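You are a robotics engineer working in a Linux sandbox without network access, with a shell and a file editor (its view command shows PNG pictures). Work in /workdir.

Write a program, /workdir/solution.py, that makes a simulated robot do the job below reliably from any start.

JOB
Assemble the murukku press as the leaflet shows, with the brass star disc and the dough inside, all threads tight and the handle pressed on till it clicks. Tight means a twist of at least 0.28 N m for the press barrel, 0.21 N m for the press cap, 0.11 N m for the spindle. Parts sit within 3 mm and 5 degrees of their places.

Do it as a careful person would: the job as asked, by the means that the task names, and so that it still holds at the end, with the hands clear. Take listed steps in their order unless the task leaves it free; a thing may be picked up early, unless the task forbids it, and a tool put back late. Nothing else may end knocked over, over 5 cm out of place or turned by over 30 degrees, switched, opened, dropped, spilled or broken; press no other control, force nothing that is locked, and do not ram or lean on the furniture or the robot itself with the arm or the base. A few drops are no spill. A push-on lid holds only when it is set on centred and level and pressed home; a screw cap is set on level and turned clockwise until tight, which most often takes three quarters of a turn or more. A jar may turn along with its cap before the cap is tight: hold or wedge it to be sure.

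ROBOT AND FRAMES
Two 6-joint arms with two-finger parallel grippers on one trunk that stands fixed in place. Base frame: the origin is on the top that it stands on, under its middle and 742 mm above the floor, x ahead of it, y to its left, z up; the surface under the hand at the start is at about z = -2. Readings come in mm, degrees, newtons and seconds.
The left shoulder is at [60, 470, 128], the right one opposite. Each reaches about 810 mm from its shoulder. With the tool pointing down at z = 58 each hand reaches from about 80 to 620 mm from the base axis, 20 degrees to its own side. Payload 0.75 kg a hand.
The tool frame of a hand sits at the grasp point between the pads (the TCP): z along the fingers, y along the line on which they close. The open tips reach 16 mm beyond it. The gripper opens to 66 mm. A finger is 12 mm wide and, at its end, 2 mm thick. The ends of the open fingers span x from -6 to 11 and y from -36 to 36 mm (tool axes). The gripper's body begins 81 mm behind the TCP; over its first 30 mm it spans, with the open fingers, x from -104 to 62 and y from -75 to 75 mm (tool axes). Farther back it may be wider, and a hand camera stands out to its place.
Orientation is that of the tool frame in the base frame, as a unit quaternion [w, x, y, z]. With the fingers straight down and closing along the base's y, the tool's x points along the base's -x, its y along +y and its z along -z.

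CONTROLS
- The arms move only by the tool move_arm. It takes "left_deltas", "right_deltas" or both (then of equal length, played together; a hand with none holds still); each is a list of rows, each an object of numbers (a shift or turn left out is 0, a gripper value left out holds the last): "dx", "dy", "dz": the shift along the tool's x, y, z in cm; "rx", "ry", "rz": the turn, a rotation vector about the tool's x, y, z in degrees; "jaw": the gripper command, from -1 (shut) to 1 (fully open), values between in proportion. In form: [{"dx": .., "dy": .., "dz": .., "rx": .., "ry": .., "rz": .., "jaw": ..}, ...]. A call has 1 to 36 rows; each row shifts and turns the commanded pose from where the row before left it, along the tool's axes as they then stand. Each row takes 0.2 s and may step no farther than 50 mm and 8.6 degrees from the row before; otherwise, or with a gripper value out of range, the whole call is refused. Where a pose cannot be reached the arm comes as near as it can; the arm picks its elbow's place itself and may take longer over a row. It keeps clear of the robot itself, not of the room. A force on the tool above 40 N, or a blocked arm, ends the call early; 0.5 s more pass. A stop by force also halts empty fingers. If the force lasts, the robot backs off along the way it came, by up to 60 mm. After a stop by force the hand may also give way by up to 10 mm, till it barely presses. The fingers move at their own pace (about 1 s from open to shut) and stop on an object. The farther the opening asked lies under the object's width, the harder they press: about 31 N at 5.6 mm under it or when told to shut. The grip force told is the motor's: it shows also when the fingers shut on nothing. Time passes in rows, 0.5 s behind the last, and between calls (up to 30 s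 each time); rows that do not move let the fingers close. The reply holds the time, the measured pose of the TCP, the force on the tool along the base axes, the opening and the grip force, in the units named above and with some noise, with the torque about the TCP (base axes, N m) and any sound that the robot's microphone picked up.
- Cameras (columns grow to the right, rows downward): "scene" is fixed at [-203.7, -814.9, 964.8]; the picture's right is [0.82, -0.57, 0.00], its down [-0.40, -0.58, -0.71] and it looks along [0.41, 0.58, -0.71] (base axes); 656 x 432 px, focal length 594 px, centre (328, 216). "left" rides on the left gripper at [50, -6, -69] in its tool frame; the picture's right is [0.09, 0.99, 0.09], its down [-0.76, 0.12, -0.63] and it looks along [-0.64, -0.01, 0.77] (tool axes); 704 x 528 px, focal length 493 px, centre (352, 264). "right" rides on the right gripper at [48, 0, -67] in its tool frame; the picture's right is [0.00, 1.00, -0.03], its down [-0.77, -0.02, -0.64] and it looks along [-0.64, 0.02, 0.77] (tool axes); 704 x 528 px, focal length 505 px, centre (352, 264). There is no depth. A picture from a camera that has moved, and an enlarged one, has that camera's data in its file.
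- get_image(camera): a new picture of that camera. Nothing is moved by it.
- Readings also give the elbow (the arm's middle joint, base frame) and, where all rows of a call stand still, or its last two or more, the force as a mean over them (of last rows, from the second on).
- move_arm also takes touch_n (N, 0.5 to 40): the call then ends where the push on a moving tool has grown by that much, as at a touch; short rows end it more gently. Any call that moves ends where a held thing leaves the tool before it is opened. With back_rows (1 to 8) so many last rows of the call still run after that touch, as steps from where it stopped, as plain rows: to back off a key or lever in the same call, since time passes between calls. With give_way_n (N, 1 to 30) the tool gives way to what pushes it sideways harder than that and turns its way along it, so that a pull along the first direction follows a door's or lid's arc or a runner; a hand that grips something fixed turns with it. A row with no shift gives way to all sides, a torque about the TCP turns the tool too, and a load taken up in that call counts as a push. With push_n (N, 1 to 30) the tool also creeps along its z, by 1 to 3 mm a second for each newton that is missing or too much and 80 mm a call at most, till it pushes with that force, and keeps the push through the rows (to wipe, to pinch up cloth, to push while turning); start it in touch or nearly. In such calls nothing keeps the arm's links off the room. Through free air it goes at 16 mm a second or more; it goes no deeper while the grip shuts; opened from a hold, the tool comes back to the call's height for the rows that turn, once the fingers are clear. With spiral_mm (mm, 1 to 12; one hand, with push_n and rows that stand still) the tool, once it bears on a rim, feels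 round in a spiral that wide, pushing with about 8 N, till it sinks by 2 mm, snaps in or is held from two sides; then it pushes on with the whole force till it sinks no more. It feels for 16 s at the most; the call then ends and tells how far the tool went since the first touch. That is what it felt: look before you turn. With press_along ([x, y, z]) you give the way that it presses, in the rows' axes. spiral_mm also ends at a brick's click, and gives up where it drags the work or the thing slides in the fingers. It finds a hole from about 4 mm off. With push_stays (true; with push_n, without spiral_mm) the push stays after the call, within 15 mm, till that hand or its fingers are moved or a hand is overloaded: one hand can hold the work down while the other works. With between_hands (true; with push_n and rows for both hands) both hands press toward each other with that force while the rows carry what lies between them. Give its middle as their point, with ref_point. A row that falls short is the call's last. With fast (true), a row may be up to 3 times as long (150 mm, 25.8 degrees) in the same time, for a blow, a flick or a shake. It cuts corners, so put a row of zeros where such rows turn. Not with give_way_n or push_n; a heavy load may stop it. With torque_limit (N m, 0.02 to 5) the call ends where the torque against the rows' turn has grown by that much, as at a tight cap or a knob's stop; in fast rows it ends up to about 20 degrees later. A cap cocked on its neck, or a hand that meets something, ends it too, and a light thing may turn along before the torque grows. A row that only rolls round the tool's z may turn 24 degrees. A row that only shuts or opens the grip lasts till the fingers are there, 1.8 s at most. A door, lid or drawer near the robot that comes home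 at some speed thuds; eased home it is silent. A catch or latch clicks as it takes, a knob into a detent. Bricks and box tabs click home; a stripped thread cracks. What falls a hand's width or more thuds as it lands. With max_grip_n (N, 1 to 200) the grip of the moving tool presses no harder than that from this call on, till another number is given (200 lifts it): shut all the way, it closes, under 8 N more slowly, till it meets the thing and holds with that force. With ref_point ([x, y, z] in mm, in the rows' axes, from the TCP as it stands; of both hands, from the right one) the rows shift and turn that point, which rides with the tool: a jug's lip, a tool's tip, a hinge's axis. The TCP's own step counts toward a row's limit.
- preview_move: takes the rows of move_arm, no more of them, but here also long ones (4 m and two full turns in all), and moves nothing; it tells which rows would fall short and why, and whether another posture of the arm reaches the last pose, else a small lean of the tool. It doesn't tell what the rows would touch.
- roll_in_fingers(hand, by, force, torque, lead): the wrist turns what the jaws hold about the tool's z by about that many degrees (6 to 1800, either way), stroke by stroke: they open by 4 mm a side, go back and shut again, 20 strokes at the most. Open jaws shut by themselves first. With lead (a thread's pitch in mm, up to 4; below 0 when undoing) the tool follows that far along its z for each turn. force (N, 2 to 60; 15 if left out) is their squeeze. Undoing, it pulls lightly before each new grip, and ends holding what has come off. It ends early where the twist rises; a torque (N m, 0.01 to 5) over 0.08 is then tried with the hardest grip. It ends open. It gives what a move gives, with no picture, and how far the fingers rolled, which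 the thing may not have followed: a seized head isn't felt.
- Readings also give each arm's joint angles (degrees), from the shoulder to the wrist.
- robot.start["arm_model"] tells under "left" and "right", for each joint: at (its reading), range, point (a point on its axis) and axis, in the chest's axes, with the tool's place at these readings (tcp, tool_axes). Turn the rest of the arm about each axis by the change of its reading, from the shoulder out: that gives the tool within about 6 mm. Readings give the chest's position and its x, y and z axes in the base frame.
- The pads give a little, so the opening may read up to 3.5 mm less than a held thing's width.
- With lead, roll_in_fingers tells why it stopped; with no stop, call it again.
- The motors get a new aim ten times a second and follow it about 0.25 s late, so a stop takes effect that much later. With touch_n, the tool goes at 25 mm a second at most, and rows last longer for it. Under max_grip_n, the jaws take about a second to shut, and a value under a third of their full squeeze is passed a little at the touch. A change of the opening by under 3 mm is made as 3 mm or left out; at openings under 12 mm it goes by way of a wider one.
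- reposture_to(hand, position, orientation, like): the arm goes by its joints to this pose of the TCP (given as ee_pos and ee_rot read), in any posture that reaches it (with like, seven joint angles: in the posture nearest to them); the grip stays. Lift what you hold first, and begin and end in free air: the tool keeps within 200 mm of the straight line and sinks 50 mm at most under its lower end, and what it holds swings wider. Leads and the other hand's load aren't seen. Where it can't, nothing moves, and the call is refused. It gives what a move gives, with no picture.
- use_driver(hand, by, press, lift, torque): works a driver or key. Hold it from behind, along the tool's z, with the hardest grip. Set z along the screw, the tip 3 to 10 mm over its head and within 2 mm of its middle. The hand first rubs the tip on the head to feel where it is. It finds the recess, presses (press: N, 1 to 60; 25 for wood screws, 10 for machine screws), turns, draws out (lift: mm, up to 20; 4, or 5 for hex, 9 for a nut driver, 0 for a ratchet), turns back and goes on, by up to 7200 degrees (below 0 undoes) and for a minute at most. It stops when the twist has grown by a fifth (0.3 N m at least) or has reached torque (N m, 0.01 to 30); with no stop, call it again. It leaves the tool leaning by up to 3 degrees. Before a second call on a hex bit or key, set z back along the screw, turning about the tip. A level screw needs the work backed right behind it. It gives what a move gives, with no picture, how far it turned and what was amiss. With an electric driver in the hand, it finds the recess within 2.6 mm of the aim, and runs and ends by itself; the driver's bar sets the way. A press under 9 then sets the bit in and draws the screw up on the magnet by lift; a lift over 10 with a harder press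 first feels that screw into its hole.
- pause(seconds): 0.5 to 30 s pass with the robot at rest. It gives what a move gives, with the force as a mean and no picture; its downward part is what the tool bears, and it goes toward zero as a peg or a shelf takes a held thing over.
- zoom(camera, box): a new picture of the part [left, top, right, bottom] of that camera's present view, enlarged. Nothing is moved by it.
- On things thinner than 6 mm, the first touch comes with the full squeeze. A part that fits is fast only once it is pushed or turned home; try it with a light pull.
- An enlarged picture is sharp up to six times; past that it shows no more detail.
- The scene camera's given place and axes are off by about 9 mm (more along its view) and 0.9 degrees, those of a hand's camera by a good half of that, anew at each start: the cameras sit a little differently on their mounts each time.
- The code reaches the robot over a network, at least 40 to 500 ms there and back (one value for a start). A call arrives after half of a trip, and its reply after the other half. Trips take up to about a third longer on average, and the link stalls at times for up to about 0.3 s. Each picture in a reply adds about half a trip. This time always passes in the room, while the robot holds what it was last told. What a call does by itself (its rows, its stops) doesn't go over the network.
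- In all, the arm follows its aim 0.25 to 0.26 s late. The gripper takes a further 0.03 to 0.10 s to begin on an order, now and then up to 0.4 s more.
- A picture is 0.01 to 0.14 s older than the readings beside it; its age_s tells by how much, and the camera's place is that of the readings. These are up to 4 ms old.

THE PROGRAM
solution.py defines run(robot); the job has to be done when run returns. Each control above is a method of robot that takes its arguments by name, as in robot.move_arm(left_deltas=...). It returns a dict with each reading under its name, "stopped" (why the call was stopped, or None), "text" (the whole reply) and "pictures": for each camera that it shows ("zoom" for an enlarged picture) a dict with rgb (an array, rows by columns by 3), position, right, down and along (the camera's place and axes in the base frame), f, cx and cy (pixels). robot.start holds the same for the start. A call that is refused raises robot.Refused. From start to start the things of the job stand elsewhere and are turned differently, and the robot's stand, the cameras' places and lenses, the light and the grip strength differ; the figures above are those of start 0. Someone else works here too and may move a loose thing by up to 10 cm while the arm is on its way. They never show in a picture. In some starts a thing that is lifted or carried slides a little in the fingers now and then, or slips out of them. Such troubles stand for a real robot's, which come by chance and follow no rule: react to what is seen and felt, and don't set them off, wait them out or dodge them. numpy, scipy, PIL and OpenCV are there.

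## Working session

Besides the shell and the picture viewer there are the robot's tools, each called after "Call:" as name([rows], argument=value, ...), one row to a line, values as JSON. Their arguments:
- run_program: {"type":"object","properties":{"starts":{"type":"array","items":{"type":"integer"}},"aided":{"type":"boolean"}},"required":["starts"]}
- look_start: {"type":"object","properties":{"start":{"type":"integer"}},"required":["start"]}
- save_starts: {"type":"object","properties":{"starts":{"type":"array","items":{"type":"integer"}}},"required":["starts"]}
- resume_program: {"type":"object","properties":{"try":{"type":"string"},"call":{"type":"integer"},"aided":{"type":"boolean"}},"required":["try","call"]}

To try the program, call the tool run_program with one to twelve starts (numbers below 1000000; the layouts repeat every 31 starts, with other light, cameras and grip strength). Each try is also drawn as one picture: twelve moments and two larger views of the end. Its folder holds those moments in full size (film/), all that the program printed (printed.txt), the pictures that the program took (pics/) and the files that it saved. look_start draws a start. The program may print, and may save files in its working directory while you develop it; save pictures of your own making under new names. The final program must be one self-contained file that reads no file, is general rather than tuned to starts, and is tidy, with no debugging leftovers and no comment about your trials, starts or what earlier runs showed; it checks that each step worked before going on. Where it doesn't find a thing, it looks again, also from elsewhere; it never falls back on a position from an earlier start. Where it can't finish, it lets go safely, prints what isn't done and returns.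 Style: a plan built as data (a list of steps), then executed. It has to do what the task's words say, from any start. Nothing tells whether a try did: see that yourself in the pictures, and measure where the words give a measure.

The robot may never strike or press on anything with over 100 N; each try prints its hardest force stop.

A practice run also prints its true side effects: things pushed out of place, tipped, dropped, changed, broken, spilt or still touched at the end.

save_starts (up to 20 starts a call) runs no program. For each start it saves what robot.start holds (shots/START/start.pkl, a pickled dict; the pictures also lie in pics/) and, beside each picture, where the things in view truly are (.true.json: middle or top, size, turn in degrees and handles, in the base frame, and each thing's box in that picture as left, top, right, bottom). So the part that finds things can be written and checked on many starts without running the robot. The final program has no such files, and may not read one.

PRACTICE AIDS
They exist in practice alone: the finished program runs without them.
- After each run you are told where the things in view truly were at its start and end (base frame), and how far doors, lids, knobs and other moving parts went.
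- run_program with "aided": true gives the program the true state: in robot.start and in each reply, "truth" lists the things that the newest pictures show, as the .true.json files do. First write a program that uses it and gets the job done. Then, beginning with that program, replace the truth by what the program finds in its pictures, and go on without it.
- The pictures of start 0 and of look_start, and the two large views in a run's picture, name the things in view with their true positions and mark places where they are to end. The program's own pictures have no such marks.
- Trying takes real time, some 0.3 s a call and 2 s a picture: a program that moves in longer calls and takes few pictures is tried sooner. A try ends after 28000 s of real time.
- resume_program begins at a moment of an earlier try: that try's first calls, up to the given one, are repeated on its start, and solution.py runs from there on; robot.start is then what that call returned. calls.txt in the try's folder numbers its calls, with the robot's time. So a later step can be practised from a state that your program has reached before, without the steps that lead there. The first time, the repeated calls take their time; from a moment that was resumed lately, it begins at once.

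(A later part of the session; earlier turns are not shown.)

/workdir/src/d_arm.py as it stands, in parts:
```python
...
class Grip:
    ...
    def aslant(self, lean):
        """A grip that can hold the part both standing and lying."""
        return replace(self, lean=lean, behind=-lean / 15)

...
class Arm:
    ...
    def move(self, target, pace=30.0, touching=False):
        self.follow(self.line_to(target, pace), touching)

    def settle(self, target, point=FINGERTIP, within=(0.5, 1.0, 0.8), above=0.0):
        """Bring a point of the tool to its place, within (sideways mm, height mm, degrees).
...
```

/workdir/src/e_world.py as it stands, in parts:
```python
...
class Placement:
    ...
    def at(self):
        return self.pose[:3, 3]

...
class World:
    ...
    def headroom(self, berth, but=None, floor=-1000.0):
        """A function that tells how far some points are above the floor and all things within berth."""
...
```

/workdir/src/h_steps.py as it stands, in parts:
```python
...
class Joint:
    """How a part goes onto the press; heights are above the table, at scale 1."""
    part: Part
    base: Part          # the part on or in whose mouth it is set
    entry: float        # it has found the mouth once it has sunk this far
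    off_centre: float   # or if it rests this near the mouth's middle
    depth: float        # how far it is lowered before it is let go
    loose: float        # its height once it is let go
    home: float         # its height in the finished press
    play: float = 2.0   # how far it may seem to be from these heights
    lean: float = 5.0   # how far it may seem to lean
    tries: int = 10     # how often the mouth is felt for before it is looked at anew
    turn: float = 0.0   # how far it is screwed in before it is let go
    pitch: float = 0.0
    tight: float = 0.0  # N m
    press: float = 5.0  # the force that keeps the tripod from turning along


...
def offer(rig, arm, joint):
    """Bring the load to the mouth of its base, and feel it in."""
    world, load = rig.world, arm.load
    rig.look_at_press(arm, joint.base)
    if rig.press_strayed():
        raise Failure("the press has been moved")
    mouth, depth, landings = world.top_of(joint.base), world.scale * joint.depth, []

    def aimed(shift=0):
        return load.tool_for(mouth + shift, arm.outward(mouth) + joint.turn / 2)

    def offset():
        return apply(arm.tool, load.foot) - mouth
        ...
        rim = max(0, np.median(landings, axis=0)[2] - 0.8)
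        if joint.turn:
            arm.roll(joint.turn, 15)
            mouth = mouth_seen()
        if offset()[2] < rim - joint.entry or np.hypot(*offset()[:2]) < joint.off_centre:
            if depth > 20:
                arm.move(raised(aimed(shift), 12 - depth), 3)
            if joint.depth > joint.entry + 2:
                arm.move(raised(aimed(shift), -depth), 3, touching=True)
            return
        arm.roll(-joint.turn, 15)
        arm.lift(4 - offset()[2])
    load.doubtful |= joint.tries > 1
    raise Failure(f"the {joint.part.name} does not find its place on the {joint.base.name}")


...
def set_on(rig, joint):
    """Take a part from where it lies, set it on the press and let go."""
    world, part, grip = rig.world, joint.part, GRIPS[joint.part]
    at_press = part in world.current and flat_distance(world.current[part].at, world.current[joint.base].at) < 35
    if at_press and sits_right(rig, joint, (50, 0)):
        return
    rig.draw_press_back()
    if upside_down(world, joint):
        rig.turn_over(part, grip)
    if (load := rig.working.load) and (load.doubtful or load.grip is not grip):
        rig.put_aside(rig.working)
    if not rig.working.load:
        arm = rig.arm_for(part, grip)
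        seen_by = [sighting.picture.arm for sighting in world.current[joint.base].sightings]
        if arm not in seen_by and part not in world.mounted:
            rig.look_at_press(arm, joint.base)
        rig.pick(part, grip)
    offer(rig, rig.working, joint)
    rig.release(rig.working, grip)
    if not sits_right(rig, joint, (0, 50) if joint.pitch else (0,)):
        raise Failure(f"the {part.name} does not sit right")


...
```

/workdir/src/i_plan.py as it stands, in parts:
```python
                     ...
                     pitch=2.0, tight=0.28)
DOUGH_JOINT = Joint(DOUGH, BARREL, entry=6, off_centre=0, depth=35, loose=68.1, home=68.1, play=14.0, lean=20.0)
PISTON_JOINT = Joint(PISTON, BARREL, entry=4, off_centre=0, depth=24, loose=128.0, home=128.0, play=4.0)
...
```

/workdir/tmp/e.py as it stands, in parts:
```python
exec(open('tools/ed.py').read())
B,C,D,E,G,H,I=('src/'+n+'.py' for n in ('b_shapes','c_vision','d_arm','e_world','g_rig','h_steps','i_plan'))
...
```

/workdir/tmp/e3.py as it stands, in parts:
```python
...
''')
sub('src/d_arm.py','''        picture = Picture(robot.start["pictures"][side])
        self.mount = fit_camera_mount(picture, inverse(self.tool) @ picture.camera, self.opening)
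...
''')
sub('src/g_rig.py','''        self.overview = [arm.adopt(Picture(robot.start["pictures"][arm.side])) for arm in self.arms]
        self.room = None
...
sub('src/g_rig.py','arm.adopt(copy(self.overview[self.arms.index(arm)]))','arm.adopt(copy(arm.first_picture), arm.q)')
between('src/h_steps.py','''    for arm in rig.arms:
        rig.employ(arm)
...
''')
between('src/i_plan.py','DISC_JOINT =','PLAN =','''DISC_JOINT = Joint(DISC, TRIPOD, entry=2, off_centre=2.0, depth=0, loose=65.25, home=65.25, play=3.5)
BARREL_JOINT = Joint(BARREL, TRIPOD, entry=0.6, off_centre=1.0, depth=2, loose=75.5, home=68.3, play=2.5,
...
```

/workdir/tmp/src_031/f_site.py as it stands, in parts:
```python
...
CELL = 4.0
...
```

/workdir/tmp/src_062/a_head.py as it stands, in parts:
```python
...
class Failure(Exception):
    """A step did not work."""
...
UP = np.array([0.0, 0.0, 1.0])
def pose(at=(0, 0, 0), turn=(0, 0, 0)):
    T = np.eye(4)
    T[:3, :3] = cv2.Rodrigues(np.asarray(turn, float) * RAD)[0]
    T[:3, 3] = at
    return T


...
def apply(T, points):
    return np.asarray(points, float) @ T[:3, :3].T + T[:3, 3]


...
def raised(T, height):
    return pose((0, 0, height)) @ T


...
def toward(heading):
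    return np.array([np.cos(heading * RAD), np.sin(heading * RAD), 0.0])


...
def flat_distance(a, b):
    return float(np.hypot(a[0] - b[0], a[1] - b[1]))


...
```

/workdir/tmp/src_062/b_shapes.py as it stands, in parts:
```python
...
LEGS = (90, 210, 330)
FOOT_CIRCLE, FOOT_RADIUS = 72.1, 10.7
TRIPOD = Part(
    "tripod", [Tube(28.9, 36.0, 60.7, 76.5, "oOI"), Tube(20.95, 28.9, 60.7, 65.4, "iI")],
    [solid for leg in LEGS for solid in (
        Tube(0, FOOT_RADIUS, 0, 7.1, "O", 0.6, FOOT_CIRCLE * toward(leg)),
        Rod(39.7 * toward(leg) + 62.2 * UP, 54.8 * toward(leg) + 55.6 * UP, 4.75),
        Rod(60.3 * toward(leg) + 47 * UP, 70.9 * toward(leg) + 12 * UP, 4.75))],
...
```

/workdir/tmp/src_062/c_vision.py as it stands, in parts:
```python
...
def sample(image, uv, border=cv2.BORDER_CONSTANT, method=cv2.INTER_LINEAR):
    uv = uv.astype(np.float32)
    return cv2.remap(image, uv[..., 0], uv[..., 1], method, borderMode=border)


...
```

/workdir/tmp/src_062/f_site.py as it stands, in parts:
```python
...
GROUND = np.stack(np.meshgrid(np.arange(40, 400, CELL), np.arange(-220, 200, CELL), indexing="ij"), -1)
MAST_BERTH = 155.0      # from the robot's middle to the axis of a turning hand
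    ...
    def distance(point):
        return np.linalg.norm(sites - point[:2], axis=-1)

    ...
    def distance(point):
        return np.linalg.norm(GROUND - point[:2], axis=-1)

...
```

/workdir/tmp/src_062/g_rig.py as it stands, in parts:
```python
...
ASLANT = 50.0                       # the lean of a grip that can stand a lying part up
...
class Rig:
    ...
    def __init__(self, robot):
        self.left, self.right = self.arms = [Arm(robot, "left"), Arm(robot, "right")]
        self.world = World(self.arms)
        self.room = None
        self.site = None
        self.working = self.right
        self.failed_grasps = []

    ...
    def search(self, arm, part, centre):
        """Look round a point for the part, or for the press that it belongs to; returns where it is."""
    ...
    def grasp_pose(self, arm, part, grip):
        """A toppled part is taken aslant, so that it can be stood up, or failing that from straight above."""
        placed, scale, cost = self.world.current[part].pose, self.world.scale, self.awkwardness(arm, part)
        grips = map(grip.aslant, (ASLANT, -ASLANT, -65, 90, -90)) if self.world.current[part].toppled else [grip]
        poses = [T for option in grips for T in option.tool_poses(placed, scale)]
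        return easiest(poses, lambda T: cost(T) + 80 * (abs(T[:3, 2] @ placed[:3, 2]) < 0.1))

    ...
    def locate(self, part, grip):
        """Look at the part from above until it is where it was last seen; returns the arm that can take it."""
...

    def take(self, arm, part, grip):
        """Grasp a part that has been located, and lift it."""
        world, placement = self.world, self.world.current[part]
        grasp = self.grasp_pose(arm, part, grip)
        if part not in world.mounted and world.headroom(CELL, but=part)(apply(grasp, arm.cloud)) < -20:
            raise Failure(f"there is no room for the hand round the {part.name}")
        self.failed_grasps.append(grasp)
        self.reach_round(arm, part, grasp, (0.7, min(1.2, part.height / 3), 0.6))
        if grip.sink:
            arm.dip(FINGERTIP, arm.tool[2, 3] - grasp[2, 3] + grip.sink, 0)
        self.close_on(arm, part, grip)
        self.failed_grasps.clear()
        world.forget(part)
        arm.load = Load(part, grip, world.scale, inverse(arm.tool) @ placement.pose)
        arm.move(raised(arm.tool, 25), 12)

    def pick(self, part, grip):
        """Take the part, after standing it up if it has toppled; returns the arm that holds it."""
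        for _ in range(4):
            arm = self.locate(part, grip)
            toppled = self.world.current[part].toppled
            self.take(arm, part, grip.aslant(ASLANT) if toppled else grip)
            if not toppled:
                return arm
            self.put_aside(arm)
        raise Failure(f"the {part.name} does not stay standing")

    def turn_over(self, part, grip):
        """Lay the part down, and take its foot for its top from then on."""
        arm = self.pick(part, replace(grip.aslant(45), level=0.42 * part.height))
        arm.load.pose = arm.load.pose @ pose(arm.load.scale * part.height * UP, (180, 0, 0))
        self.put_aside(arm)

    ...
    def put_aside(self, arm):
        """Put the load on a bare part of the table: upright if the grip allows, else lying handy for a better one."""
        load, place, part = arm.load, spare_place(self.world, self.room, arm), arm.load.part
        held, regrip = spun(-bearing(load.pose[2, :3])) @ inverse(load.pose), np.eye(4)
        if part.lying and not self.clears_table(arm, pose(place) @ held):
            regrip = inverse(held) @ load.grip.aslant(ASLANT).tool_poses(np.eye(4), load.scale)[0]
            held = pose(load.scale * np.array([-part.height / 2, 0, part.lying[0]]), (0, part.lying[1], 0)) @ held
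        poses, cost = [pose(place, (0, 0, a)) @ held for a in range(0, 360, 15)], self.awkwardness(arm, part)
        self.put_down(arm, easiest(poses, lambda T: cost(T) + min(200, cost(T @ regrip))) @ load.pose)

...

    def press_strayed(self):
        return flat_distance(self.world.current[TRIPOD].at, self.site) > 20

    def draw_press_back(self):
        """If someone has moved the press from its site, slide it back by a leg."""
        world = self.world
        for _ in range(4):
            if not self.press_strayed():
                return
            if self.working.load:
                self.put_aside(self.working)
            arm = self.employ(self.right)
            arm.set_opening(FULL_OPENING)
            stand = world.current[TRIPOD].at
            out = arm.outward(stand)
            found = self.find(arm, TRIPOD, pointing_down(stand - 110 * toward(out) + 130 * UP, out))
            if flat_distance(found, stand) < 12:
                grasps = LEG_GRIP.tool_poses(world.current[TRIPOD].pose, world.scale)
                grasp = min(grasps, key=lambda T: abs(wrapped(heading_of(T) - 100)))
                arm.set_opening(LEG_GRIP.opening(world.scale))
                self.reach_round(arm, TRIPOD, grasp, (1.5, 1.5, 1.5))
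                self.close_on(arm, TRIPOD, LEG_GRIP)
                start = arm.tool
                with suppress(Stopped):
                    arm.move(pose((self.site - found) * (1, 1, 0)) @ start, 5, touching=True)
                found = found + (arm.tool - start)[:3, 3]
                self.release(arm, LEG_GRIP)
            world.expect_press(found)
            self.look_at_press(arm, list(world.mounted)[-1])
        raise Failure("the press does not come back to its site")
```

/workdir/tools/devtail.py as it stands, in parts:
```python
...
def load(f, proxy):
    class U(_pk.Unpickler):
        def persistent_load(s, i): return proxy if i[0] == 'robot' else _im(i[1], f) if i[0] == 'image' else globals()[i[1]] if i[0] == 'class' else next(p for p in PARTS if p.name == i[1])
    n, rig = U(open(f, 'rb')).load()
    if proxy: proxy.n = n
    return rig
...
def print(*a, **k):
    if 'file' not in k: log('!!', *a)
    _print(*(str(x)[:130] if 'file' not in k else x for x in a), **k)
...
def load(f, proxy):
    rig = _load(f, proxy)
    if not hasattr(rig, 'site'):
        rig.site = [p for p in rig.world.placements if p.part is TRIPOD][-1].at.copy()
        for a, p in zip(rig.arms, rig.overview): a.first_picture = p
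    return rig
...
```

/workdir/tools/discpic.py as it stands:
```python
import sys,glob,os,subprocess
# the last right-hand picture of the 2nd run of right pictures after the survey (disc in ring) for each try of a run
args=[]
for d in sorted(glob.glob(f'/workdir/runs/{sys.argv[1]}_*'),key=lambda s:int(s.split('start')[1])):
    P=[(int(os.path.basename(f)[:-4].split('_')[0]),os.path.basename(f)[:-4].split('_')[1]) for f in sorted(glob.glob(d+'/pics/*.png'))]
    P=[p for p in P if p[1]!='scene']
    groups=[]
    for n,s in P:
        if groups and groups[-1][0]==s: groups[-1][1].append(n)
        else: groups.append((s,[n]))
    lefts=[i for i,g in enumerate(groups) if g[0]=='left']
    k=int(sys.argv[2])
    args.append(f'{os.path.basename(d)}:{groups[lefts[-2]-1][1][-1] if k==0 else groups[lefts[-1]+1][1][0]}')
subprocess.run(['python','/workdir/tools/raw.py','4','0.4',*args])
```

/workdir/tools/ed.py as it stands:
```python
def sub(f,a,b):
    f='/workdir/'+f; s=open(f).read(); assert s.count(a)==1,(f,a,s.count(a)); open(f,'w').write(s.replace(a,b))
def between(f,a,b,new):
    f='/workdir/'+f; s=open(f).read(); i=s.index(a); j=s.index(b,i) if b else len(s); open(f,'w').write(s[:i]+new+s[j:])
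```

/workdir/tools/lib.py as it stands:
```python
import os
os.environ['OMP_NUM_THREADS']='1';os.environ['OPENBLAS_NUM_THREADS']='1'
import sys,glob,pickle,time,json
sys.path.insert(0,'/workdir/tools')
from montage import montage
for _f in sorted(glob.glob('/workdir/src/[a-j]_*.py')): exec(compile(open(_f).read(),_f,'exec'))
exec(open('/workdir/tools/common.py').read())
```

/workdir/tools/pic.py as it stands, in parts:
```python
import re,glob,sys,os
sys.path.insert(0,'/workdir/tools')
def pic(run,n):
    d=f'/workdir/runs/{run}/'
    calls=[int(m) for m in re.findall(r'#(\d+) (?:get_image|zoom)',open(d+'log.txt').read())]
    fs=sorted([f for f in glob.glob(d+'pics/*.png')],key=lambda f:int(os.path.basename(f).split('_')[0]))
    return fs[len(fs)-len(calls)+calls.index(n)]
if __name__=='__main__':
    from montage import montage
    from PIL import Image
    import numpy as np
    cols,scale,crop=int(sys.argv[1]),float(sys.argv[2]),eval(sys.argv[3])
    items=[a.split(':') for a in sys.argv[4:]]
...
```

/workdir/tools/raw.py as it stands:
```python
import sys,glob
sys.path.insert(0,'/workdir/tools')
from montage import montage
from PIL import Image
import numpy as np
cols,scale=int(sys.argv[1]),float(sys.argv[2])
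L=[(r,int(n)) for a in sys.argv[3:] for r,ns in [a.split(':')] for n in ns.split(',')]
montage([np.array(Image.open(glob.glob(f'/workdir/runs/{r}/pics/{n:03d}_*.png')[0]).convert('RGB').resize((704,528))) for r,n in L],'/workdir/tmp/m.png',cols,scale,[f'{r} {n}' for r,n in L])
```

```bash
cd /workdir && cat > tools/doughoff.py <<'EOF'
import re,glob,sys,numpy as np
def last(txt,name):
    L=[l for l in txt.split('\n') if f'INSPECT {name} ' in l and 'array' in l]
    if not L: return None
    l=L[-1] if name!='cap' else L[0]; at=np.array(re.search(r'tilt \S+ \[([^]]*)\]',l)[1].split(),float); d=np.array(re.search(r'array\(\[([^]]*)\]',l)[1].split(','),float)
    return at[:2],(at-d)[:2],float(re.search(r'tilt (\S+)',l)[1]),at[2]
for r in sorted(sum((glob.glob(f'/workdir/runs/{a}_*') for a in sys.argv[1:]),[])):
    t=open(r+'/log.txt').read(); d,b,p=last(t,'dough'),last(t,'barrel'),last(t,'piston')
    if d and b and p:
        s=t[t.index('===== 5'):t.index('===== 6')]
        L=[l for l in s.split('\n') if 'LOAD dough' in l][-1]; D=[l for l in s.split('\n') if 'DRIFT' in l][-1]
        print(r[-11:],'true vs barrel',np.round(d[1]-b[1],1),'vs piston',np.round(d[1]-p[1],1),'%.1f'%np.linalg.norm(d[1]-p[1]),'seen',np.round(d[0]-b[0],1),'tilt',d[2],L[12:].split('moved')[0])
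EOF
python tools/doughoff.py 062 057 061
```

```text
057_start53 true vs barrel [ 1.2 -2.8] vs piston [ 1.  -3.8] 4.0 seen [ 1.2 -2.9] tilt 1.6  foot [24.32 -0.17 56.8 ] lean [-26.52   0.11] 
057_start57 true vs barrel [ 0.2 -0.5] vs piston [ 0.4 -0.8] 0.8 seen [0.2 1.3] tilt 2.6  foot [20.66 -0.31 52.58] lean [-24.98   0.33] 
057_start60 true vs barrel [-1.  -0.2] vs piston [-0.6 -0.3] 0.7 seen [-0.5  1. ] tilt 1.5  foot [23.04  0.05 55.85] lean [-25.71  -0.16] 
057_start63 true vs barrel [-0.1 -0.8] vs piston [-0.9 -0.6] 1.1 seen [0.2 0.8] tilt 2.7  foot [25.27  0.   56.03] lean [-26.22  -0.12] 
057_start64 true vs barrel [1.3 2.7] vs piston [1.2 2.6] 2.9 seen [2.3 2.6] tilt 1.3  foot [21.82 -0.35 53.61] lean [-25.85   0.3 ] 
057_start65 true vs barrel [ 2.4 -0.5] vs piston [ 1.1 -0.6] 1.3 seen [ 3.5 -1.1] tilt 1.2  foot [22.05 -0.21 51.59] lean [-25.94   0.23] 
057_start66 true vs barrel [ 0.1 -0.9] vs piston [0.3 0.1] 0.3 seen [1.  0.9] tilt 2.4  foot [22.78 -0.11 55.8 ] lean [-25.47   0.12] 
057_start67 true vs barrel [ 0.4 -1.9] vs piston [ 1.3 -0.9] 1.6 seen [ 1.1 -2.8] tilt 1.8  foot [23.98 -0.16 56.6 ] lean [-26.09   0.11] 
057_start68 true vs barrel [2.7 1. ] vs piston [2.7 0.2] 2.8 seen [2.9 2.5] tilt 2.7  foot [21.35 -0.17 55.81] lean [-25.79  -0.03] 
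057_start69 true vs barrel [1.5 3.1] vs piston [1.3 3.1] 3.3 seen [1.3 6.3] tilt 8.1  foot [24.39 -0.09 54.81] lean [-25.8    0.04] 
057_start70 true vs barrel [-2.3 -1.5] vs piston [-1.2 -1.3] 1.8 seen [-2.1 -0.9] tilt 0.8  foot [18.13 -0.14 52.36] lean [-25.53   0.14] 
061_start74 true vs barrel [ 0.3 -1.4] vs piston [ 0.3 -1.4] 1.5 seen [ 0.6 -1.6] tilt 1.0  foot [23.43 -0.14 56.65] lean [-25.81   0.21] 
061_start75 true vs barrel [ 1.1 -0.9] vs piston [ 0.1 -0.9] 0.9 seen [ 1.3 -0.3] tilt 0.3  foot [23.83 -0.16 54.55] lean [-26.14   0.14] 
061_start76 true vs barrel [ 2.5 -1.8] vs piston [ 1.5 -0.9] 1.7 seen [ 1.2 -3.9] tilt 3.0  foot [21.95  0.   53.78] lean [-26.19  -0.11] 
061_start79 true vs barrel [2.2 0.8] vs piston [2.1 0.8] 2.3 seen [2.1 0.7] tilt 0.2  foot [23.61 -0.32 53.87] lean [-26.04   0.26] 
061_start82 true vs barrel [ 0.4 -0.2] vs piston [ 0.  -0.3] 0.3 seen [ 0.1 -0. ] tilt 0.5  foot [23.06 -0.16 56.07] lean [-25.81   0.25] 
061_start83 true vs barrel [ 0.4 -2.3] vs piston [ 0.2 -3.5] 3.6 seen [-1.3 -8.8] tilt 1.2  foot [22.71  0.01 55.3 ] lean [-25.68  -0.11] 
062_start84 true vs barrel [1.  2.3] vs piston [1.1 2.4] 2.6 seen [ 0.4 -2.2] tilt 2.7  foot [23.59  0.12 56.71] lean [-26.11  -0.32] 
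062_start85 true vs barrel [ 0.1 -0. ] vs piston [ 0.2 -0. ] 0.2 seen [ 0.7 -0.3] tilt 0.2  foot [21.11 -0.18 54.55] lean [-25.43   0.29] 
062_start86 true vs barrel [ 0.9 -0.9] vs piston [0.1 0.1] 0.2 seen [ 0.8 -0.6] tilt 0.4  foot [21.32  0.32 53.9 ] lean [-25.67  -0.27] 
062_start87 true vs barrel [ 1.  -1.4] vs piston [-0.  -0.4] 0.4 seen [ 1.2 -1.6] tilt 0.6  foot [22.56 -0.12 53.21] lean [-25.87   0.11] 
062_start88 true vs barrel [-0.3  2.7] vs piston [-0.2  2.6] 2.7 seen [0.4 2.6] tilt 0.8  foot [19.92 -0.06 51.02] lean [-25.93   0.09] 
062_start89 true vs barrel [-0.1 -1. ] vs piston [ 1.  -1.9] 2.2 seen [ 0.6 -1. ] tilt 0.3  foot [23.66 -0.26 54.85] lean [-26.03   0.32] 
062_start90 true vs barrel [ 0.3 -1.1] vs piston [ 0.1 -0.3] 0.3 seen [ 0.8 -1.2] tilt 0.5  foot [24.29  0.06 55.45] lean [-25.85  -0.08] 
062_start91 true vs barrel [ 0.1 -0.8] vs piston [ 0.2 -0.6] 0.7 seen [-2.4 -5.6] tilt 1.0  foot [23.25  0.09 56.26] lean [-25.8   -0.18] 
062_start92 true vs barrel [0.8 0.1] vs piston [-0.  0.] 0.1 seen [ 0.4 -0. ] tilt 0.1  foot [24.62 -0.2  59.8 ] lean [-25.68   0.09] 
062_start93 true vs barrel [-0.2 -0.1] vs piston [ 0.9 -1.2] 1.5 seen [ 0.4 -0.3] tilt 0.3  foot [17.2  -0.39 51.18] lean [-24.99   0.37] 
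062_start94 true vs barrel [ 2.2 -0.5] vs piston [ 2.4 -0.5] 2.4 seen [ 1.4 -5.2] tilt 1.2  foot [22.89 -0.15 55.49] lean [-25.78   0.17] 
062_start95 true vs barrel [ 2.5 -6.1] vs piston [ 1.4 -2.2] 2.6 seen [ 1.6 -6.3] tilt 1.1  foot [21.65 -0.27 54.73] lean [-26.06   0.29] 
```

```bash
cd /workdir && python tools/discpic.py 067 1
```

```text
(no output)
```

View /workdir/tmp/m.png

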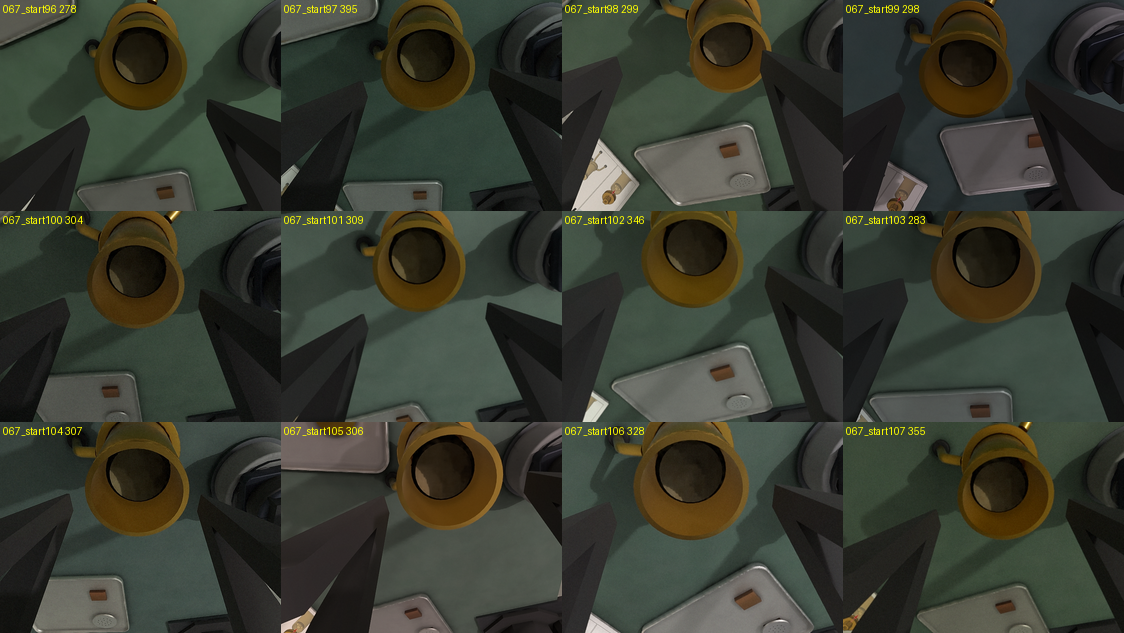

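```bash
cd /workdir && cat tools/ck.py; for r in 062_start88 062_start84 062_start85 057_start53 057_start69; do echo $r; awk '/===== 5/,/===== 6/' runs/$r/log.txt | grep -v "seen\|MOVED" | tac | awk '{print} /DRIFT/{exit}' | tac | head -9 | cut -c1-140; done
```

```text
exec(open('/workdir/tools/lib.py').read())
def load(f):
    f=glob.glob('/workdir/runs/'+f)[0]
    st=re.search(r'start(\d+)',f)[1]; g=f'/workdir/shots/{st}/start.pkl'; FAKE=type('R',(),dict(start=pickle.load(open(g,'rb')) if os.path.exists(g) else None))
    def im(g): return cv2.imread(g if os.path.exists(g) and g.startswith('/workdir/runs') else os.path.join(os.path.dirname(f),os.path.basename(g)),-1)
    class U(pickle.Unpickler):
        def persistent_load(s, i): return FAKE if i[0]=='robot' else im(i[1]) if i[0]=='image' else globals()[i[1]] if i[0]=='class' else next(p for p in PARTS if p.name==i[1])
    return U(open(f,'rb')).load()[1]
from pic import pic
def replay(rig,run,n=None,f=None):
    f=f or pic(run,n); arm=rig.left if 'left' in f else rig.right
    def P(f): return Picture(dict(json.load(open(f[:-4]+'.json')),rgb=cv2.imread(f)[...,::-1]))
    p=P(f); told=p.camera@inverse(inverse(arm.home_pose)@P(f'/workdir/runs/{run}/pics/000_{arm.side}.png').camera)
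    e=arm.errors; arm.errors=e*0; q=arm.joints_for(told); arm.errors=e
    if n:
        for l in open(f'/workdir/runs/{run}/log.txt'):
            m=re.match(r"   #(\d+) .*'%s_deltas.* o([\d.]+) g"%arm.side,l)
            if m and int(m[1])<n: arm.opening=float(m[2])
    arm.q=q; return arm.adopt(p,q)
def crop(im,c,h):
    c=np.clip(np.asarray(c).astype(int),h,np.array(im.shape[1::-1])-h); return im[c[1]-h:c[1]+h,c[0]-h:c[0]+h]
062_start88
  DRIFT [0. 0.] [0] offset [-0.01 -0.03  7.01]
   #281 t471 move_a {'left_deltas': 11} p[170.6, -72.3, 195.7] F[-0.7, 2.8, 3.5] M[0.19, 0.07, 0.03] o35.5 g3.0  
  DIP 15.0 [  0.21   0.96 -15.98]
   #282 t473 move_a {'left_deltas': 6} p[170.9, -72.5, 175.1] F[4.6, -21.4, 3.3] M[0.36, 0.09, -0.05] o35.5 g3.3  
   #283 t474 move_a {'left_deltas': 4} p[171.2, -71.8, 167.4] F[6.3, -23.0, 2.3] M[0.32, 0.16, -0.05] o35.5 g3.2  
   #284 t475 move_a {'left_deltas': 2, 'max_grip_n': 200.0} p[170.6, -72.6, 171.3] F[4.6, -20.3, 2.4] M[0.03, 0.07, 0.04] o51.5 g0.1  
   #285 t476 move_a {'left_deltas': 2} p[170.8, -72.5, 170.8] F[-1.8, 6.4, -3.9] M[-0.26, 0.06, -0.02] o51.5 g0.0  
   #286 t482 move_a {'left_deltas': 24} p[280.2, 323.4, 217.3] F[1.5, -1.7, -8.3] M[-0.2, -0.21, 0.0] o51.5 g0.0  
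   #287 t486 move_a {'right_deltas': 16} p[170.7, -70.4, 213.1] F[-4.3, -15.7, -8.5] M[0.43, -0.03, -0.08] o63.4 g0.1  
062_start84
  DRIFT [0.03 0.04] [1.0] offset [-0.06  0.56  5.14]
   #251 t477 move_a {'left_deltas': 10} p[140.7, -85.6, 215.5] F[-1.7, 8.7, -1.7] M[0.27, 0.01, 0.01] o41.9 g1.8  
  DIP 13.1 [ -0.5    0.18 -12.66]
   #252 t480 move_a {'left_deltas': 8} p[141.5, -84.0, 193.7] F[3.6, -24.0, 4.2] M[0.37, -0.06, -0.01] o41.9 g1.6  
   #253 t481 move_a {'left_deltas': 5} p[141.4, -83.8, 183.4] F[3.3, -25.0, 3.9] M[0.36, -0.08, 0.0] o41.9 g2.2  
   #254 t482 move_a {'left_deltas': 2, 'max_grip_n': 200.0} p[140.5, -83.6, 185.0] F[2.8, -19.0, 2.4] M[0.24, 0.12, 0.01] o57.8 g0.0  
   #255 t484 move_a {'left_deltas': 2} p[140.8, -83.5, 184.9] F[0.9, -5.7, -1.2] M[-0.32, 0.03, -0.02] o57.8 g0.1  
   #256 t489 move_a {'left_deltas': 24} p[278.5, 332.0, 215.4] F[2.0, -3.0, -5.7] M[-0.28, -0.21, -0.05] o57.8 g0.1  
   #257 t494 move_a {'right_deltas': 16} p[142.6, -84.8, 197.3] F[-2.0, -15.3, -7.7] M[0.41, 0.0, 0.0] o66.0 g0.1  
062_start85
  DRIFT [-0.17  0.19] [1.0] offset [ 0.07 -0.02  7.55]
   #261 t455 move_a {'left_deltas': 12} p[152.5, -89.9, 200.3] F[-2.8, 16.0, -5.9] M[-0.44, -0.07, -0.04] o38.0 g4.6  
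  DIP 15.6 [  0.21  -1.07 -18.87]
   #262 t457 move_a {'left_deltas': 7} p[152.0, -88.6, 175.6] F[3.0, -26.0, 4.1] M[0.49, -0.07, 0.05] o38.0 g4.3  
   #263 t458 move_a {'left_deltas': 3} p[151.5, -87.8, 174.4] F[3.5, -24.6, 3.6] M[0.47, 0.14, 0.06] o38.0 g4.8  
   #264 t459 move_a {'left_deltas': 2, 'max_grip_n': 200.0} p[151.5, -87.4, 176.9] F[2.1, -24.6, 4.4] M[0.51, 0.0, 0.07] o55.9 g0.1  
   #265 t460 move_a {'left_deltas': 2} p[152.2, -87.6, 176.5] F[-0.5, 4.7, -4.7] M[-0.48, 0.04, -0.04] o55.9 g0.0  
   #266 t466 move_a {'left_deltas': 24} p[286.0, 326.7, 213.3] F[0.2, -1.7, -9.4] M[-0.16, -0.45, 0.0] o55.9 g0.0  
   #267 t470 move_a {'right_deltas': 17} p[154.2, -72.7, 188.7] F[-1.3, -7.8, -1.3] M[-0.21, 0.11, -0.03] o66.1 g0.1  
057_start53
  DRIFT [0. 0.] [0] offset [-0.02  0.77  5.13]
   #295 t621 move_a {'left_deltas': 10} p[144.0, -87.8, 213.7] F[0.1, 0.2, 4.1] M[0.34, 0.18, -0.02] o40.0 g3.4  ['hardest press of base, tr
  DIP 13.1 [ -0.24  -0.83 -15.17]
   #296 t624 move_a {'left_deltas': 8} p[144.1, -87.0, 188.0] F[4.1, -23.3, 2.5] M[0.17, 0.12, -0.01] o40.0 g3.4  ['hardest press of base, t
   #297 t625 move_a {'left_deltas': 3} p[143.3, -86.6, 184.6] F[3.7, -24.9, 2.6] M[0.36, -0.03, 0.03] o40.0 g3.8  ['hardest press of base, t
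   #298 t626 move_a {'left_deltas': 2, 'max_grip_n': 200.0} p[143.6, -86.2, 186.3] F[2.9, -14.6, 0.1] M[0.01, 0.11, -0.04] o57.1 g0.1  ['har
   #299 t627 move_a {'left_deltas': 2} p[143.6, -85.8, 186.0] F[-2.0, 7.5, -6.3] M[-0.29, -0.12, -0.03] o57.1 g0.0  ['hardest press of base,
   #300 t633 move_a {'left_deltas': 24} p[279.9, 332.4, 215.2] F[0.4, -2.3, -9.0] M[-0.24, -0.21, -0.01] o57.1 g0.1  ['hardest press of base
   #301 t637 move_a {'right_deltas': 16} p[147.5, -67.3, 196.9] F[-3.4, -16.9, -7.5] M[0.41, -0.02, -0.05] o66.0 g0.1  ['hardest press of ba
057_start69
  DRIFT [0. 0.] [1.0] offset [-0.41  0.2   5.38]
   #221 t490 move_a {'left_deltas': 11} p[154.3, -72.1, 203.6] F[1.5, -3.2, 5.7] M[0.23, 0.16, 0.01] o38.0 g3.8  
  DIP 13.4 [  1.2   -1.67 -13.07]
   #222 t493 move_a {'left_deltas': 8} p[153.0, -69.4, 179.2] F[3.9, -23.9, 3.5] M[0.46, 0.15, 0.0] o38.0 g4.7  
   #223 t494 move_a {'left_deltas': 4} p[153.3, -69.5, 173.2] F[3.4, -23.9, 3.2] M[0.47, 0.12, -0.02] o38.0 g5.1  
   #224 t496 move_a {'left_deltas': 2, 'max_grip_n': 200.0} p[153.8, -69.4, 176.0] F[3.2, -21.5, 3.4] M[0.21, 0.09, 0.06] o56.0 g0.1  
   #225 t497 move_a {'left_deltas': 2} p[153.6, -69.5, 174.3] F[2.7, -16.4, 5.7] M[0.49, 0.06, 0.0] o56.0 g0.1  
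   #226 t503 move_a {'left_deltas': 24} p[272.5, 338.9, 216.1] F[-0.1, -0.5, -9.2] M[-0.23, -0.42, -0.01] o56.0 g0.0  
   #227 t508 move_a {'right_deltas': 17} p[143.5, -80.2, 228.4] F[-3.4, -15.8, -8.6] M[0.33, 0.01, -0.02] o66.0 g0.1  
```

```bash
cd /workdir && cat src/f_site.py; sed -n 1,160p src/e_world.py
```

```text
# --------------------------------------------------------- room on the table

GROUND = np.stack(np.meshgrid(np.arange(40, 400, CELL), np.arange(-220, 200, CELL), indexing="ij"), -1)
MAST_BERTH = 155.0      # from the robot's middle to the axis of a turning hand


def table_room(world, pictures):
    """For each cell of GROUND, how far the bare table extends round it."""
    points = np.dstack([GROUND, np.full(GROUND.shape[:2], world.table)])
    views, votes = np.zeros((2, *GROUND.shape[:2]))
    for arm in {picture.arm for picture in pictures}:
        own = [(picture, picture.project(points)) for picture in pictures if picture.arm is arm]
        colours = np.log([sample(cv2.blur(picture.rgb.astype(np.float32), (5, 5)), uv) + 1 for picture, uv in own])
        seen = np.array([picture.shows(uv) for picture, uv in own])
        tints = np.diff(colours, axis=-1)
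        bare = np.linalg.norm(tints - np.median(tints[seen], axis=0), axis=-1) < 0.12
        views += seen.sum(0)
        votes += (seen & bare).sum(0)
    bare = votes > 0.3 * views
    for leg in LEGS:
        foot = apply(world.current[TRIPOD].pose, world.scale * FOOT_CIRCLE * toward(leg))
        bare |= np.linalg.norm(points - foot, axis=-1) < 2 * FOOT_RADIUS
    return CELL * cv2.distanceTransform(cv2.medianBlur(bare.astype(np.uint8), 5), cv2.DIST_L2, 5)


def best_site(world, room, reaches):
    """The tripod's pose with most room for its feet, its hands and the arms' reaches."""
    sites = GROUND[::2, ::2]

    def distance(point):
        return np.linalg.norm(sites - point[:2], axis=-1)

    margins = [reach - distance(arm.shoulder) for arm, reach in reaches]
    margins += [distance(other.at) - world.scale * (other.part.radius + FOOT_CIRCLE + FOOT_RADIUS)
                for other in world.current.values() if other.part is not TRIPOD]
    margins.append(distance(np.zeros(2)) - MAST_BERTH)
    options = []
    for yaw in range(0, 120, 10):
        feet = [sites + world.scale * FOOT_CIRCLE * toward(yaw + leg)[:2] for leg in LEGS]
        spare = [sample(room, (foot - GROUND[0, 0])[..., ::-1] / CELL) - world.scale * FOOT_RADIUS for foot in feet]
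        cramp = np.exp(-np.array(margins + spare) / 10).sum(0)
        options.append((cramp.min(), pose((*sites.reshape(-1, 2)[cramp.argmin()], world.table), (0, 0, yaw))))
    return min(options, key=lambda option: option[0])[1]


def spare_place(world, room, arm):
    """A bare place on the table, clear of the robot and of all parts, that the arm reaches with ease."""
    def distance(point):
        return np.linalg.norm(GROUND - point[:2], axis=-1)

    margins = [distance(other.at) - FOOT_CIRCLE - FOOT_RADIUS for other in world.current.values()]
    inside = np.minimum(GROUND - GROUND[0, 0], GROUND[-1, -1] - GROUND).min(-1)
    margin = np.min(margins + [room, inside, GROUND[..., 0] + 60 - MAST_BERTH], axis=0)
    merit = margin.clip(None, 60) - abs(distance(arm.shoulder) - 0.7 * SPAN) / 10
    return np.r_[GROUND.reshape(-1, 2)[merit.argmax()], world.table]
# --------------------------------------------------------------------- world

PICTURE_SLACK = np.array([0.3, 0.3, 0.3, 0.06, 0.06, 0.06])     # what the arm's model leaves unexplained
SIGHTING_SLACK = np.array([0.2, 0.3, 0.3, 0.003])               # model errors: height, tilts, size
LAID_OUT, SEATED, LOOSE, ASKEW = (0.5, 0.1), (0.8, 0.3), (4, 4), (15, 20)   # slack of a part's height and lean
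MOVED_COST = 50.0
SIGHT = 420.0       # farther from the camera, a part cannot be told from clutter
CELL = 4.0


@dataclass(eq=False)
class Placement:
    """A part during a time in which it stays put."""
    part: Part
    pose: np.ndarray
    rest: float             # expected height above the table
    slack: tuple            # how far its height and its lean may be from that
    sightings: list = field(default_factory=list)

    @property
    def at(self):
        return self.pose[:3, 3]

    @property
    def yaw(self):
        return bearing(self.pose[:3, 0])

    @property
    def toppled(self):
        return bool(self.part.lying) and tilt_of(self.pose) > TOPPLED

    @property
    def upward(self):
        """The direction on the part that should point up."""
        axis = self.pose[:3, 2]
        return apply(pose(turn=self.part.lying[1] * unit(np.cross(axis, UP))), axis) if self.toppled else axis


class World:
    """Estimates the parts' poses, their scale, the table's height and the arms' errors together."""

    def __init__(self, arms):
        self.arms = arms
        self.table, self.scale = -4.0, 1.0
        self.placements = []
        self.current = {}
        self.mounted = {}                   # the parts of the press, and their heights at scale 1
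        self.fixtures = np.zeros((0, 3))    # points on other things that stand in the way
        self.cost = 0.0

    def expect(self, part, T, rest, slack):
        """Begin a new placement of the part."""
        self.current[part] = Placement(part, T, rest, slack)
        self.placements = [p for p in self.placements if p.sightings or p in self.current.values()]
        self.placements.append(self.current[part])
        return self.current[part]

    def expect_press(self, axis):
        """The press has been handled, and stands near this point now."""
        for part, height in self.mounted.items():
            rest, topmost = self.scale * height, part is list(self.mounted)[-1]
            placed = pose((*axis[:2], self.table + rest), (0, 0, self.current[part].yaw))
            self.expect(part, placed, rest, LOOSE if topmost else SEATED)

    def forget(self, part):
        self.mounted.pop(part, None)
        self.current.pop(part, None)

    def expect_dropped(self, part, point):
        """The part has fallen to the table from this point."""
        self.forget(part)
        self.expect(part, pose((*point[:2], self.table)), 0.0, ASKEW)

    def slack_once_moved(self, part):
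        if part not in self.current:
            return LAID_OUT
        return max(self.current[part].slack, SEATED if part in self.mounted else LOOSE)

    def top_of(self, part):
        return apply(self.current[part].pose, self.scale * part.height * UP)

    def headroom(self, berth, but=None, floor=-1000.0):
        """A function that tells how far some points are above the floor and all things within berth."""
        def cells(points):
            return tuple(np.clip(np.round(points[:, :2] / CELL) + 200, 0, 399).astype(int).T)

        things = np.concatenate([self.fixtures] + [
            apply(placement.pose @ spun(turn), self.scale * part.cloud)
            for part, placement in self.current.items() if part is not but
            for turn in ((0, 40, 80) if part is TRIPOD and not placement.sightings else (0,))])
        tops = np.full((400, 400), floor)
        np.maximum.at(tops, cells(things), things[:, 2])
        tops = cv2.dilate(tops, cv2.getStructuringElement(cv2.MORPH_ELLIPSE, [2 * round(berth / CELL) + 1] * 2))
        return lambda points: np.min(points[:, 2] - tops[cells(points)])

    def hider(self, picture, part):
        """A test for the points that the other parts hide in the picture."""
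        def hidden(points):
            covered = np.zeros(len(points), bool)
            for other in self.current.values():
                if other.part is not part:
                    into = np.diag([1 / self.scale] * 3 + [1]) @ inverse(other.pose)
                    covered |= other.part.hides(apply(into, points), apply(into, picture.eye))
            return covered
        return hidden

    def spot(self, picture, part, guess, radius, expected=False):
        """The part's sighting within radius of guess, or None.

        A part that is expected there may also be in shade, mostly hidden, higher, lower or tilted.
        """
        hidden, best, shape, guesses = self.hider(picture, part), None, part, [guess]
        if expected:
            shape = part if part.colour == "steel" else replace(part, colour="any")
            guesses += [raised(guess, height) for height in (5, -5, 10)]
            guesses += [nudged(guess, np.r_[0, 0, 0, 11 * toward(a)]) for a in range(0, 360, 60)]
        places = (place for T in guesses
                  for place in likely_places(picture, shape, T, self.scale, radius, 1 if radius <= 30 else 6, hidden))
        for place in places:
            for farther in (0, -0.04, 0.04, -0.08, 0.08):
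                start = pose(farther * (place[:3, 3] + part.height * UP - picture.eye)) @ place
                fits = [fit_part(picture, part, start, self.scale, (10, 10, 10, 2, 2, 10), hidden, within)
                        for within in ((4, 1) if expected and not farther else (4,))]
                fit = max(fits, key=lambda fit: fit.quality if fit else 0)
                in_view = fit.in_view / (max(0.5, fit.exposed) if expected else 1) if fit else 0
                enough = 0.35 if expected and fit and fit.quality > SURE_FIT else 0.55
                if in_view > enough and (best is None or fit.quality > best.quality):
                    best = fit
                if in_view < 0.45 or not 0.45 < fit.quality < SURE_FIT:
                    break
            if expected and best and best.quality > SURE_FIT:
                break
        return best if best and best.quality > GOOD_FIT - part.faint else None

    def discover(self, picture, part):
        """A full sighting of the part anywhere apart from the others, which begins a new placement; or None."""
        known = self.current.get(part)
        others = [other.at for other in self.current.values() if other is not known]
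        stances = [(known.rest if known and not known.toppled else part.rest, 0)]
        if known and part.lying and part not in self.mounted:
            stances.append((self.scale * part.lying[0] + 2, part.lying[1]))
        for rest, tilt in stances:
            sighting = self.spot(picture, part, pose((300, 0, self.table + rest), (0, tilt, 0)), 510)
            if sighting and min(sighting.in_view, sighting.quality) > 0.7:
                at = sighting.pose[:3, 3]
                apart = tilt or all(np.linalg.norm(at - other) > 25 for other in others)
                if apart and np.linalg.norm(at - picture.eye) < SIGHT:
                    self.expect(part, sighting.pose, rest, self.slack_once_moved(part))
                    return sighting
        return None

    def track(self, picture, part, top):
        """Where the part's top has been nudged to from where it last was, if enough of the part shows."""
        placed = pose(top - self.top_of(part)) @ self.current[part].pose
        fit = fit_outline(picture, lambda eye: part.outline(eye, True), placed, self.scale,
                          (2, 2, 0.1, 0.05, 0.05, 0.05), (12, 8, 5, 3, 2.5), self.hider(picture, part))
        plain = fit is not None and len(fit.points) > 30 and fit.quality > 0.7 - part.faint / 2
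        return top + (fit.pose - placed)[:3, 3] * (1, 1, 0) if plain else top

    def between_fingers(self, picture, part, guess):
```

```bash
cd /workdir && cp -r src tmp/src_067 && cat > tmp/e1.py <<'EOF'
exec(open('tools/ed.py').read())
f='src/h_steps.py'
sub(f,'''                arm.move(raised(aimed(shift), -depth), 3, touching=True)
''','''                arm.move(raised(aimed(shift), -depth), 3, touching=True)
            if joint.falls:
                arm.settle(raised(aimed(), -depth), load.middle, (0.5, 3.0, 0.8))
''')
sub(f,'''    tries: int = 10 ''','''    falls: bool = False # whether it falls freely to its place, so that it has to hang over the middle
    tries: int = 10 ''')
s=open(f).read().replace('rig.draw_press_back()','rig.slide_press(rig.site)').replace('if rig.press_strayed():','if not rig.press_stands_at(rig.site):'); open(f,'w').write(s)
sub('src/i_plan.py','''home=68.1, play=14.0, lean=20.0)''','''home=68.1, play=14.0, lean=20.0,
                    falls=True)''')
sub('src/d_arm.py','''    @property
    def cloud(self):
        return apply(self.pose, self.scale * self.part.cloud)
''','''    @property
    def middle(self):
        return apply(self.pose, self.scale * self.part.height / 2 * UP)

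    @property
    def cloud(self):
        return apply(self.pose, self.scale * self.part.cloud)
''')
f='src/g_rig.py'
sub(f,'''    def press_strayed(self):
        return flat_distance(self.world.current[TRIPOD].at, self.site) > 20

    def draw_press_back(self):
        """If someone has moved the press from its site, slide it back by a leg."""
''','''    def press_stands_at(self, place):
        return flat_distance(self.world.current[TRIPOD].at, place) < 20

    def slide_press(self, place):
        """Unless the press stands at this place, slide it there by a leg."""
''')
sub(f,'if not self.press_strayed():','if self.press_stands_at(place):')
sub(f,'pose((self.site - found) * (1, 1, 0))','pose((place - found) * (1, 1, 0))')
sub(f,'"the press does not come back to its site"','"the press does not slide to where it should"')
sub(f,'''        if part not in world.mounted and world.headroom(CELL, but=part)(apply(grasp, arm.cloud)) < -20:
            raise Failure(f"there is no room for the hand round the {part.name}")
''','')
sub(f,'''    def take(self, arm, part, grip):
''','''    def hemmed_in(self, arm, part, grip):
        """Whether there is no room for the hand round a loose part."""
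        hand = apply(self.grasp_pose(arm, part, grip), arm.cloud)
        return part not in self.world.mounted and self.world.headroom(CELL, but=part)(hand) < -20

    def take(self, arm, part, grip):
''')
between(f,'    def pick(self, part, grip):','    def turn_over(','''    def pick(self, part, grip):
        """Take the part, if need be after making room and standing it up; returns the arm that holds it."""
        for _ in range(5):
            arm = self.locate(part, grip)
            if self.hemmed_in(arm, part, grip):
                self.slide_press(refuge(self.world, self.room, part))
            elif self.world.current[part].toppled:
                self.take(arm, part, grip.aslant(ASLANT))
                self.put_aside(arm)
            else:
                self.take(arm, part, grip)
                return arm
        raise Failure(f"the {part.name} does not come to stand free")

''')
sub(f,'spare_place(self.world, self.room, arm)','spare_place(self.world, self.room, self.site, arm)')
f='src/f_site.py'
sub(f,'''    for leg in LEGS:
        foot = apply(world.current[TRIPOD].pose, world.scale * FOOT_CIRCLE * toward(leg))
        bare |=''','''    for foot in feet_of(world):
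        bare |=''')
sub(f,'''def table_room(''','''def feet_of(world):
    return np.array([apply(world.current[TRIPOD].pose, world.scale * FOOT_CIRCLE * toward(leg)) for leg in LEGS])


def room_at(room, points):
    return sample(room, (points[..., :2] - GROUND[0, 0])[..., ::-1] / CELL)


def table_room(''')
sub(f,'sample(room, (foot - GROUND[0, 0])[..., ::-1] / CELL) - world','room_at(room, foot) - world')
sub(f,'''def spare_place(world, room, arm):
    """A bare place on the table, clear of the robot and of all parts, that the arm reaches with ease."""
''','''def refuge(world, room, part):
    """Where the press can slide over bare table to get away from a part that has fallen beside it."""
    at = world.current[part].at
    if not world.mounted or flat_distance(stand := world.current[TRIPOD].at, at) > 150:
        raise Failure(f"there is no room for the hand round the {part.name}")

    def merit(place):
        tracks = np.linspace(feet_of(world), feet_of(world) + place - stand, 8)[2:]
        past_part = np.linalg.norm((tracks - at)[..., :2], axis=-1) - part.radius
        spare = np.minimum(room_at(room, tracks), past_part).min() - 2 * FOOT_RADIUS
        return flat_distance(place, at) + 3 * min(0, spare, flat_distance(place, (0, 0)) - MAST_BERTH)

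    return max((stand + 70 * toward(a) for a in range(0, 360, 10)), key=merit)


def spare_place(world, room, site, arm):
    """A bare place on the table, clear of the robot, the site and all parts, that the arm reaches with ease."""
''')
sub(f,'''    margins = [distance(other.at) - FOOT_CIRCLE - FOOT_RADIUS for other in world.current.values()]
''','''    taken = [site] + [other.at for other in world.current.values()]
    margins = [distance(point) - FOOT_CIRCLE - FOOT_RADIUS for point in taken]
''')
sub('src/g_rig.py','self.site = None','self.site = np.zeros(3)')
EOF
python tmp/e1.py && grep -n "FOOT_CIRCLE\b.*=\|FOOT_RADIUS.*=" src/b_shapes.py; grep -n "def sample" -A6 src/c_vision.py; grep -n "draw_press_back\|press_strayed" -r src tools dev | cut -c1-100; cat tools/sab.py; cat tools/slips.py
```

```text
176:FOOT_CIRCLE, FOOT_RADIUS = 72.1, 10.7
14:def sample(image, uv, border=cv2.BORDER_CONSTANT, method=cv2.INTER_LINEAR):
15-    uv = uv.astype(np.float32)
16-    return cv2.remap(image, uv[..., 0], uv[..., 1], method, borderMode=border)
17-
18-
19-class Picture:
20-    """A camera picture with the best present estimate of the camera's pose."""
import glob,re,sys
for f in sorted(glob.glob('runs/%s*/log.txt'%sys.argv[1])):
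    s=open(f).read(); print(f[5:-8])
    for m in re.finditer(r'SABOTAGE (\w+)(.*?)(=====|\Z)',s,re.S):
        o=[]
        for l in m[2].split('\n'):
            if l.startswith('   #'): n=l.split()[0]
            if l.startswith('!!') and 'sabotage' not in l: o.append('!'+l.split(': ')[-1][4:34])
            g=re.search(r'seen.* %s:(\S+)'%m[1],l)
            if g: o.append(n+':'+g[1])
            if 'MISSED '+m[1] in l: o.append(n+':miss')
            g=re.search(r'LOAD.*lean \[\s*(-?\d+).* q \S+ (\S+).*, (\d+)\)',l)
            if g and not o[-1].startswith('L'): o.append('L%s(q%s,t%s)'%g.groups())
        print('  ',m[1],' '.join(o[:int(sys.argv[2]) if len(sys.argv)>2 else 18]).replace('0.','.'))
import re,glob,sys,os
# every drop during a carry, by step
rows={}
for d in sorted(glob.glob('runs/0[3-9][0-9]_*')+glob.glob('runs/1[0-9][0-9]_*')):
    if not os.path.exists(d+'/log.txt'): continue
    if len(sys.argv)>1 and not any(os.path.basename(d).startswith(a) for a in sys.argv[1:]): continue
    step=None; ev=[]; steps=[]
    for l in open(d+'/log.txt'):
        m=re.match(r'===== (\d+) ',l)
        if m: step=int(m[1]); steps.append(step)
        if l.startswith('!!') and 'left the tool' in l:
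            ev.append((step,int(re.search(r'row (\d+)',l)[1])))
    if steps and steps[0]==0 and len(steps)>2 or ev: print(os.path.basename(d),f'steps {steps[0]}-{steps[-1]}' if steps else '',ev)
```

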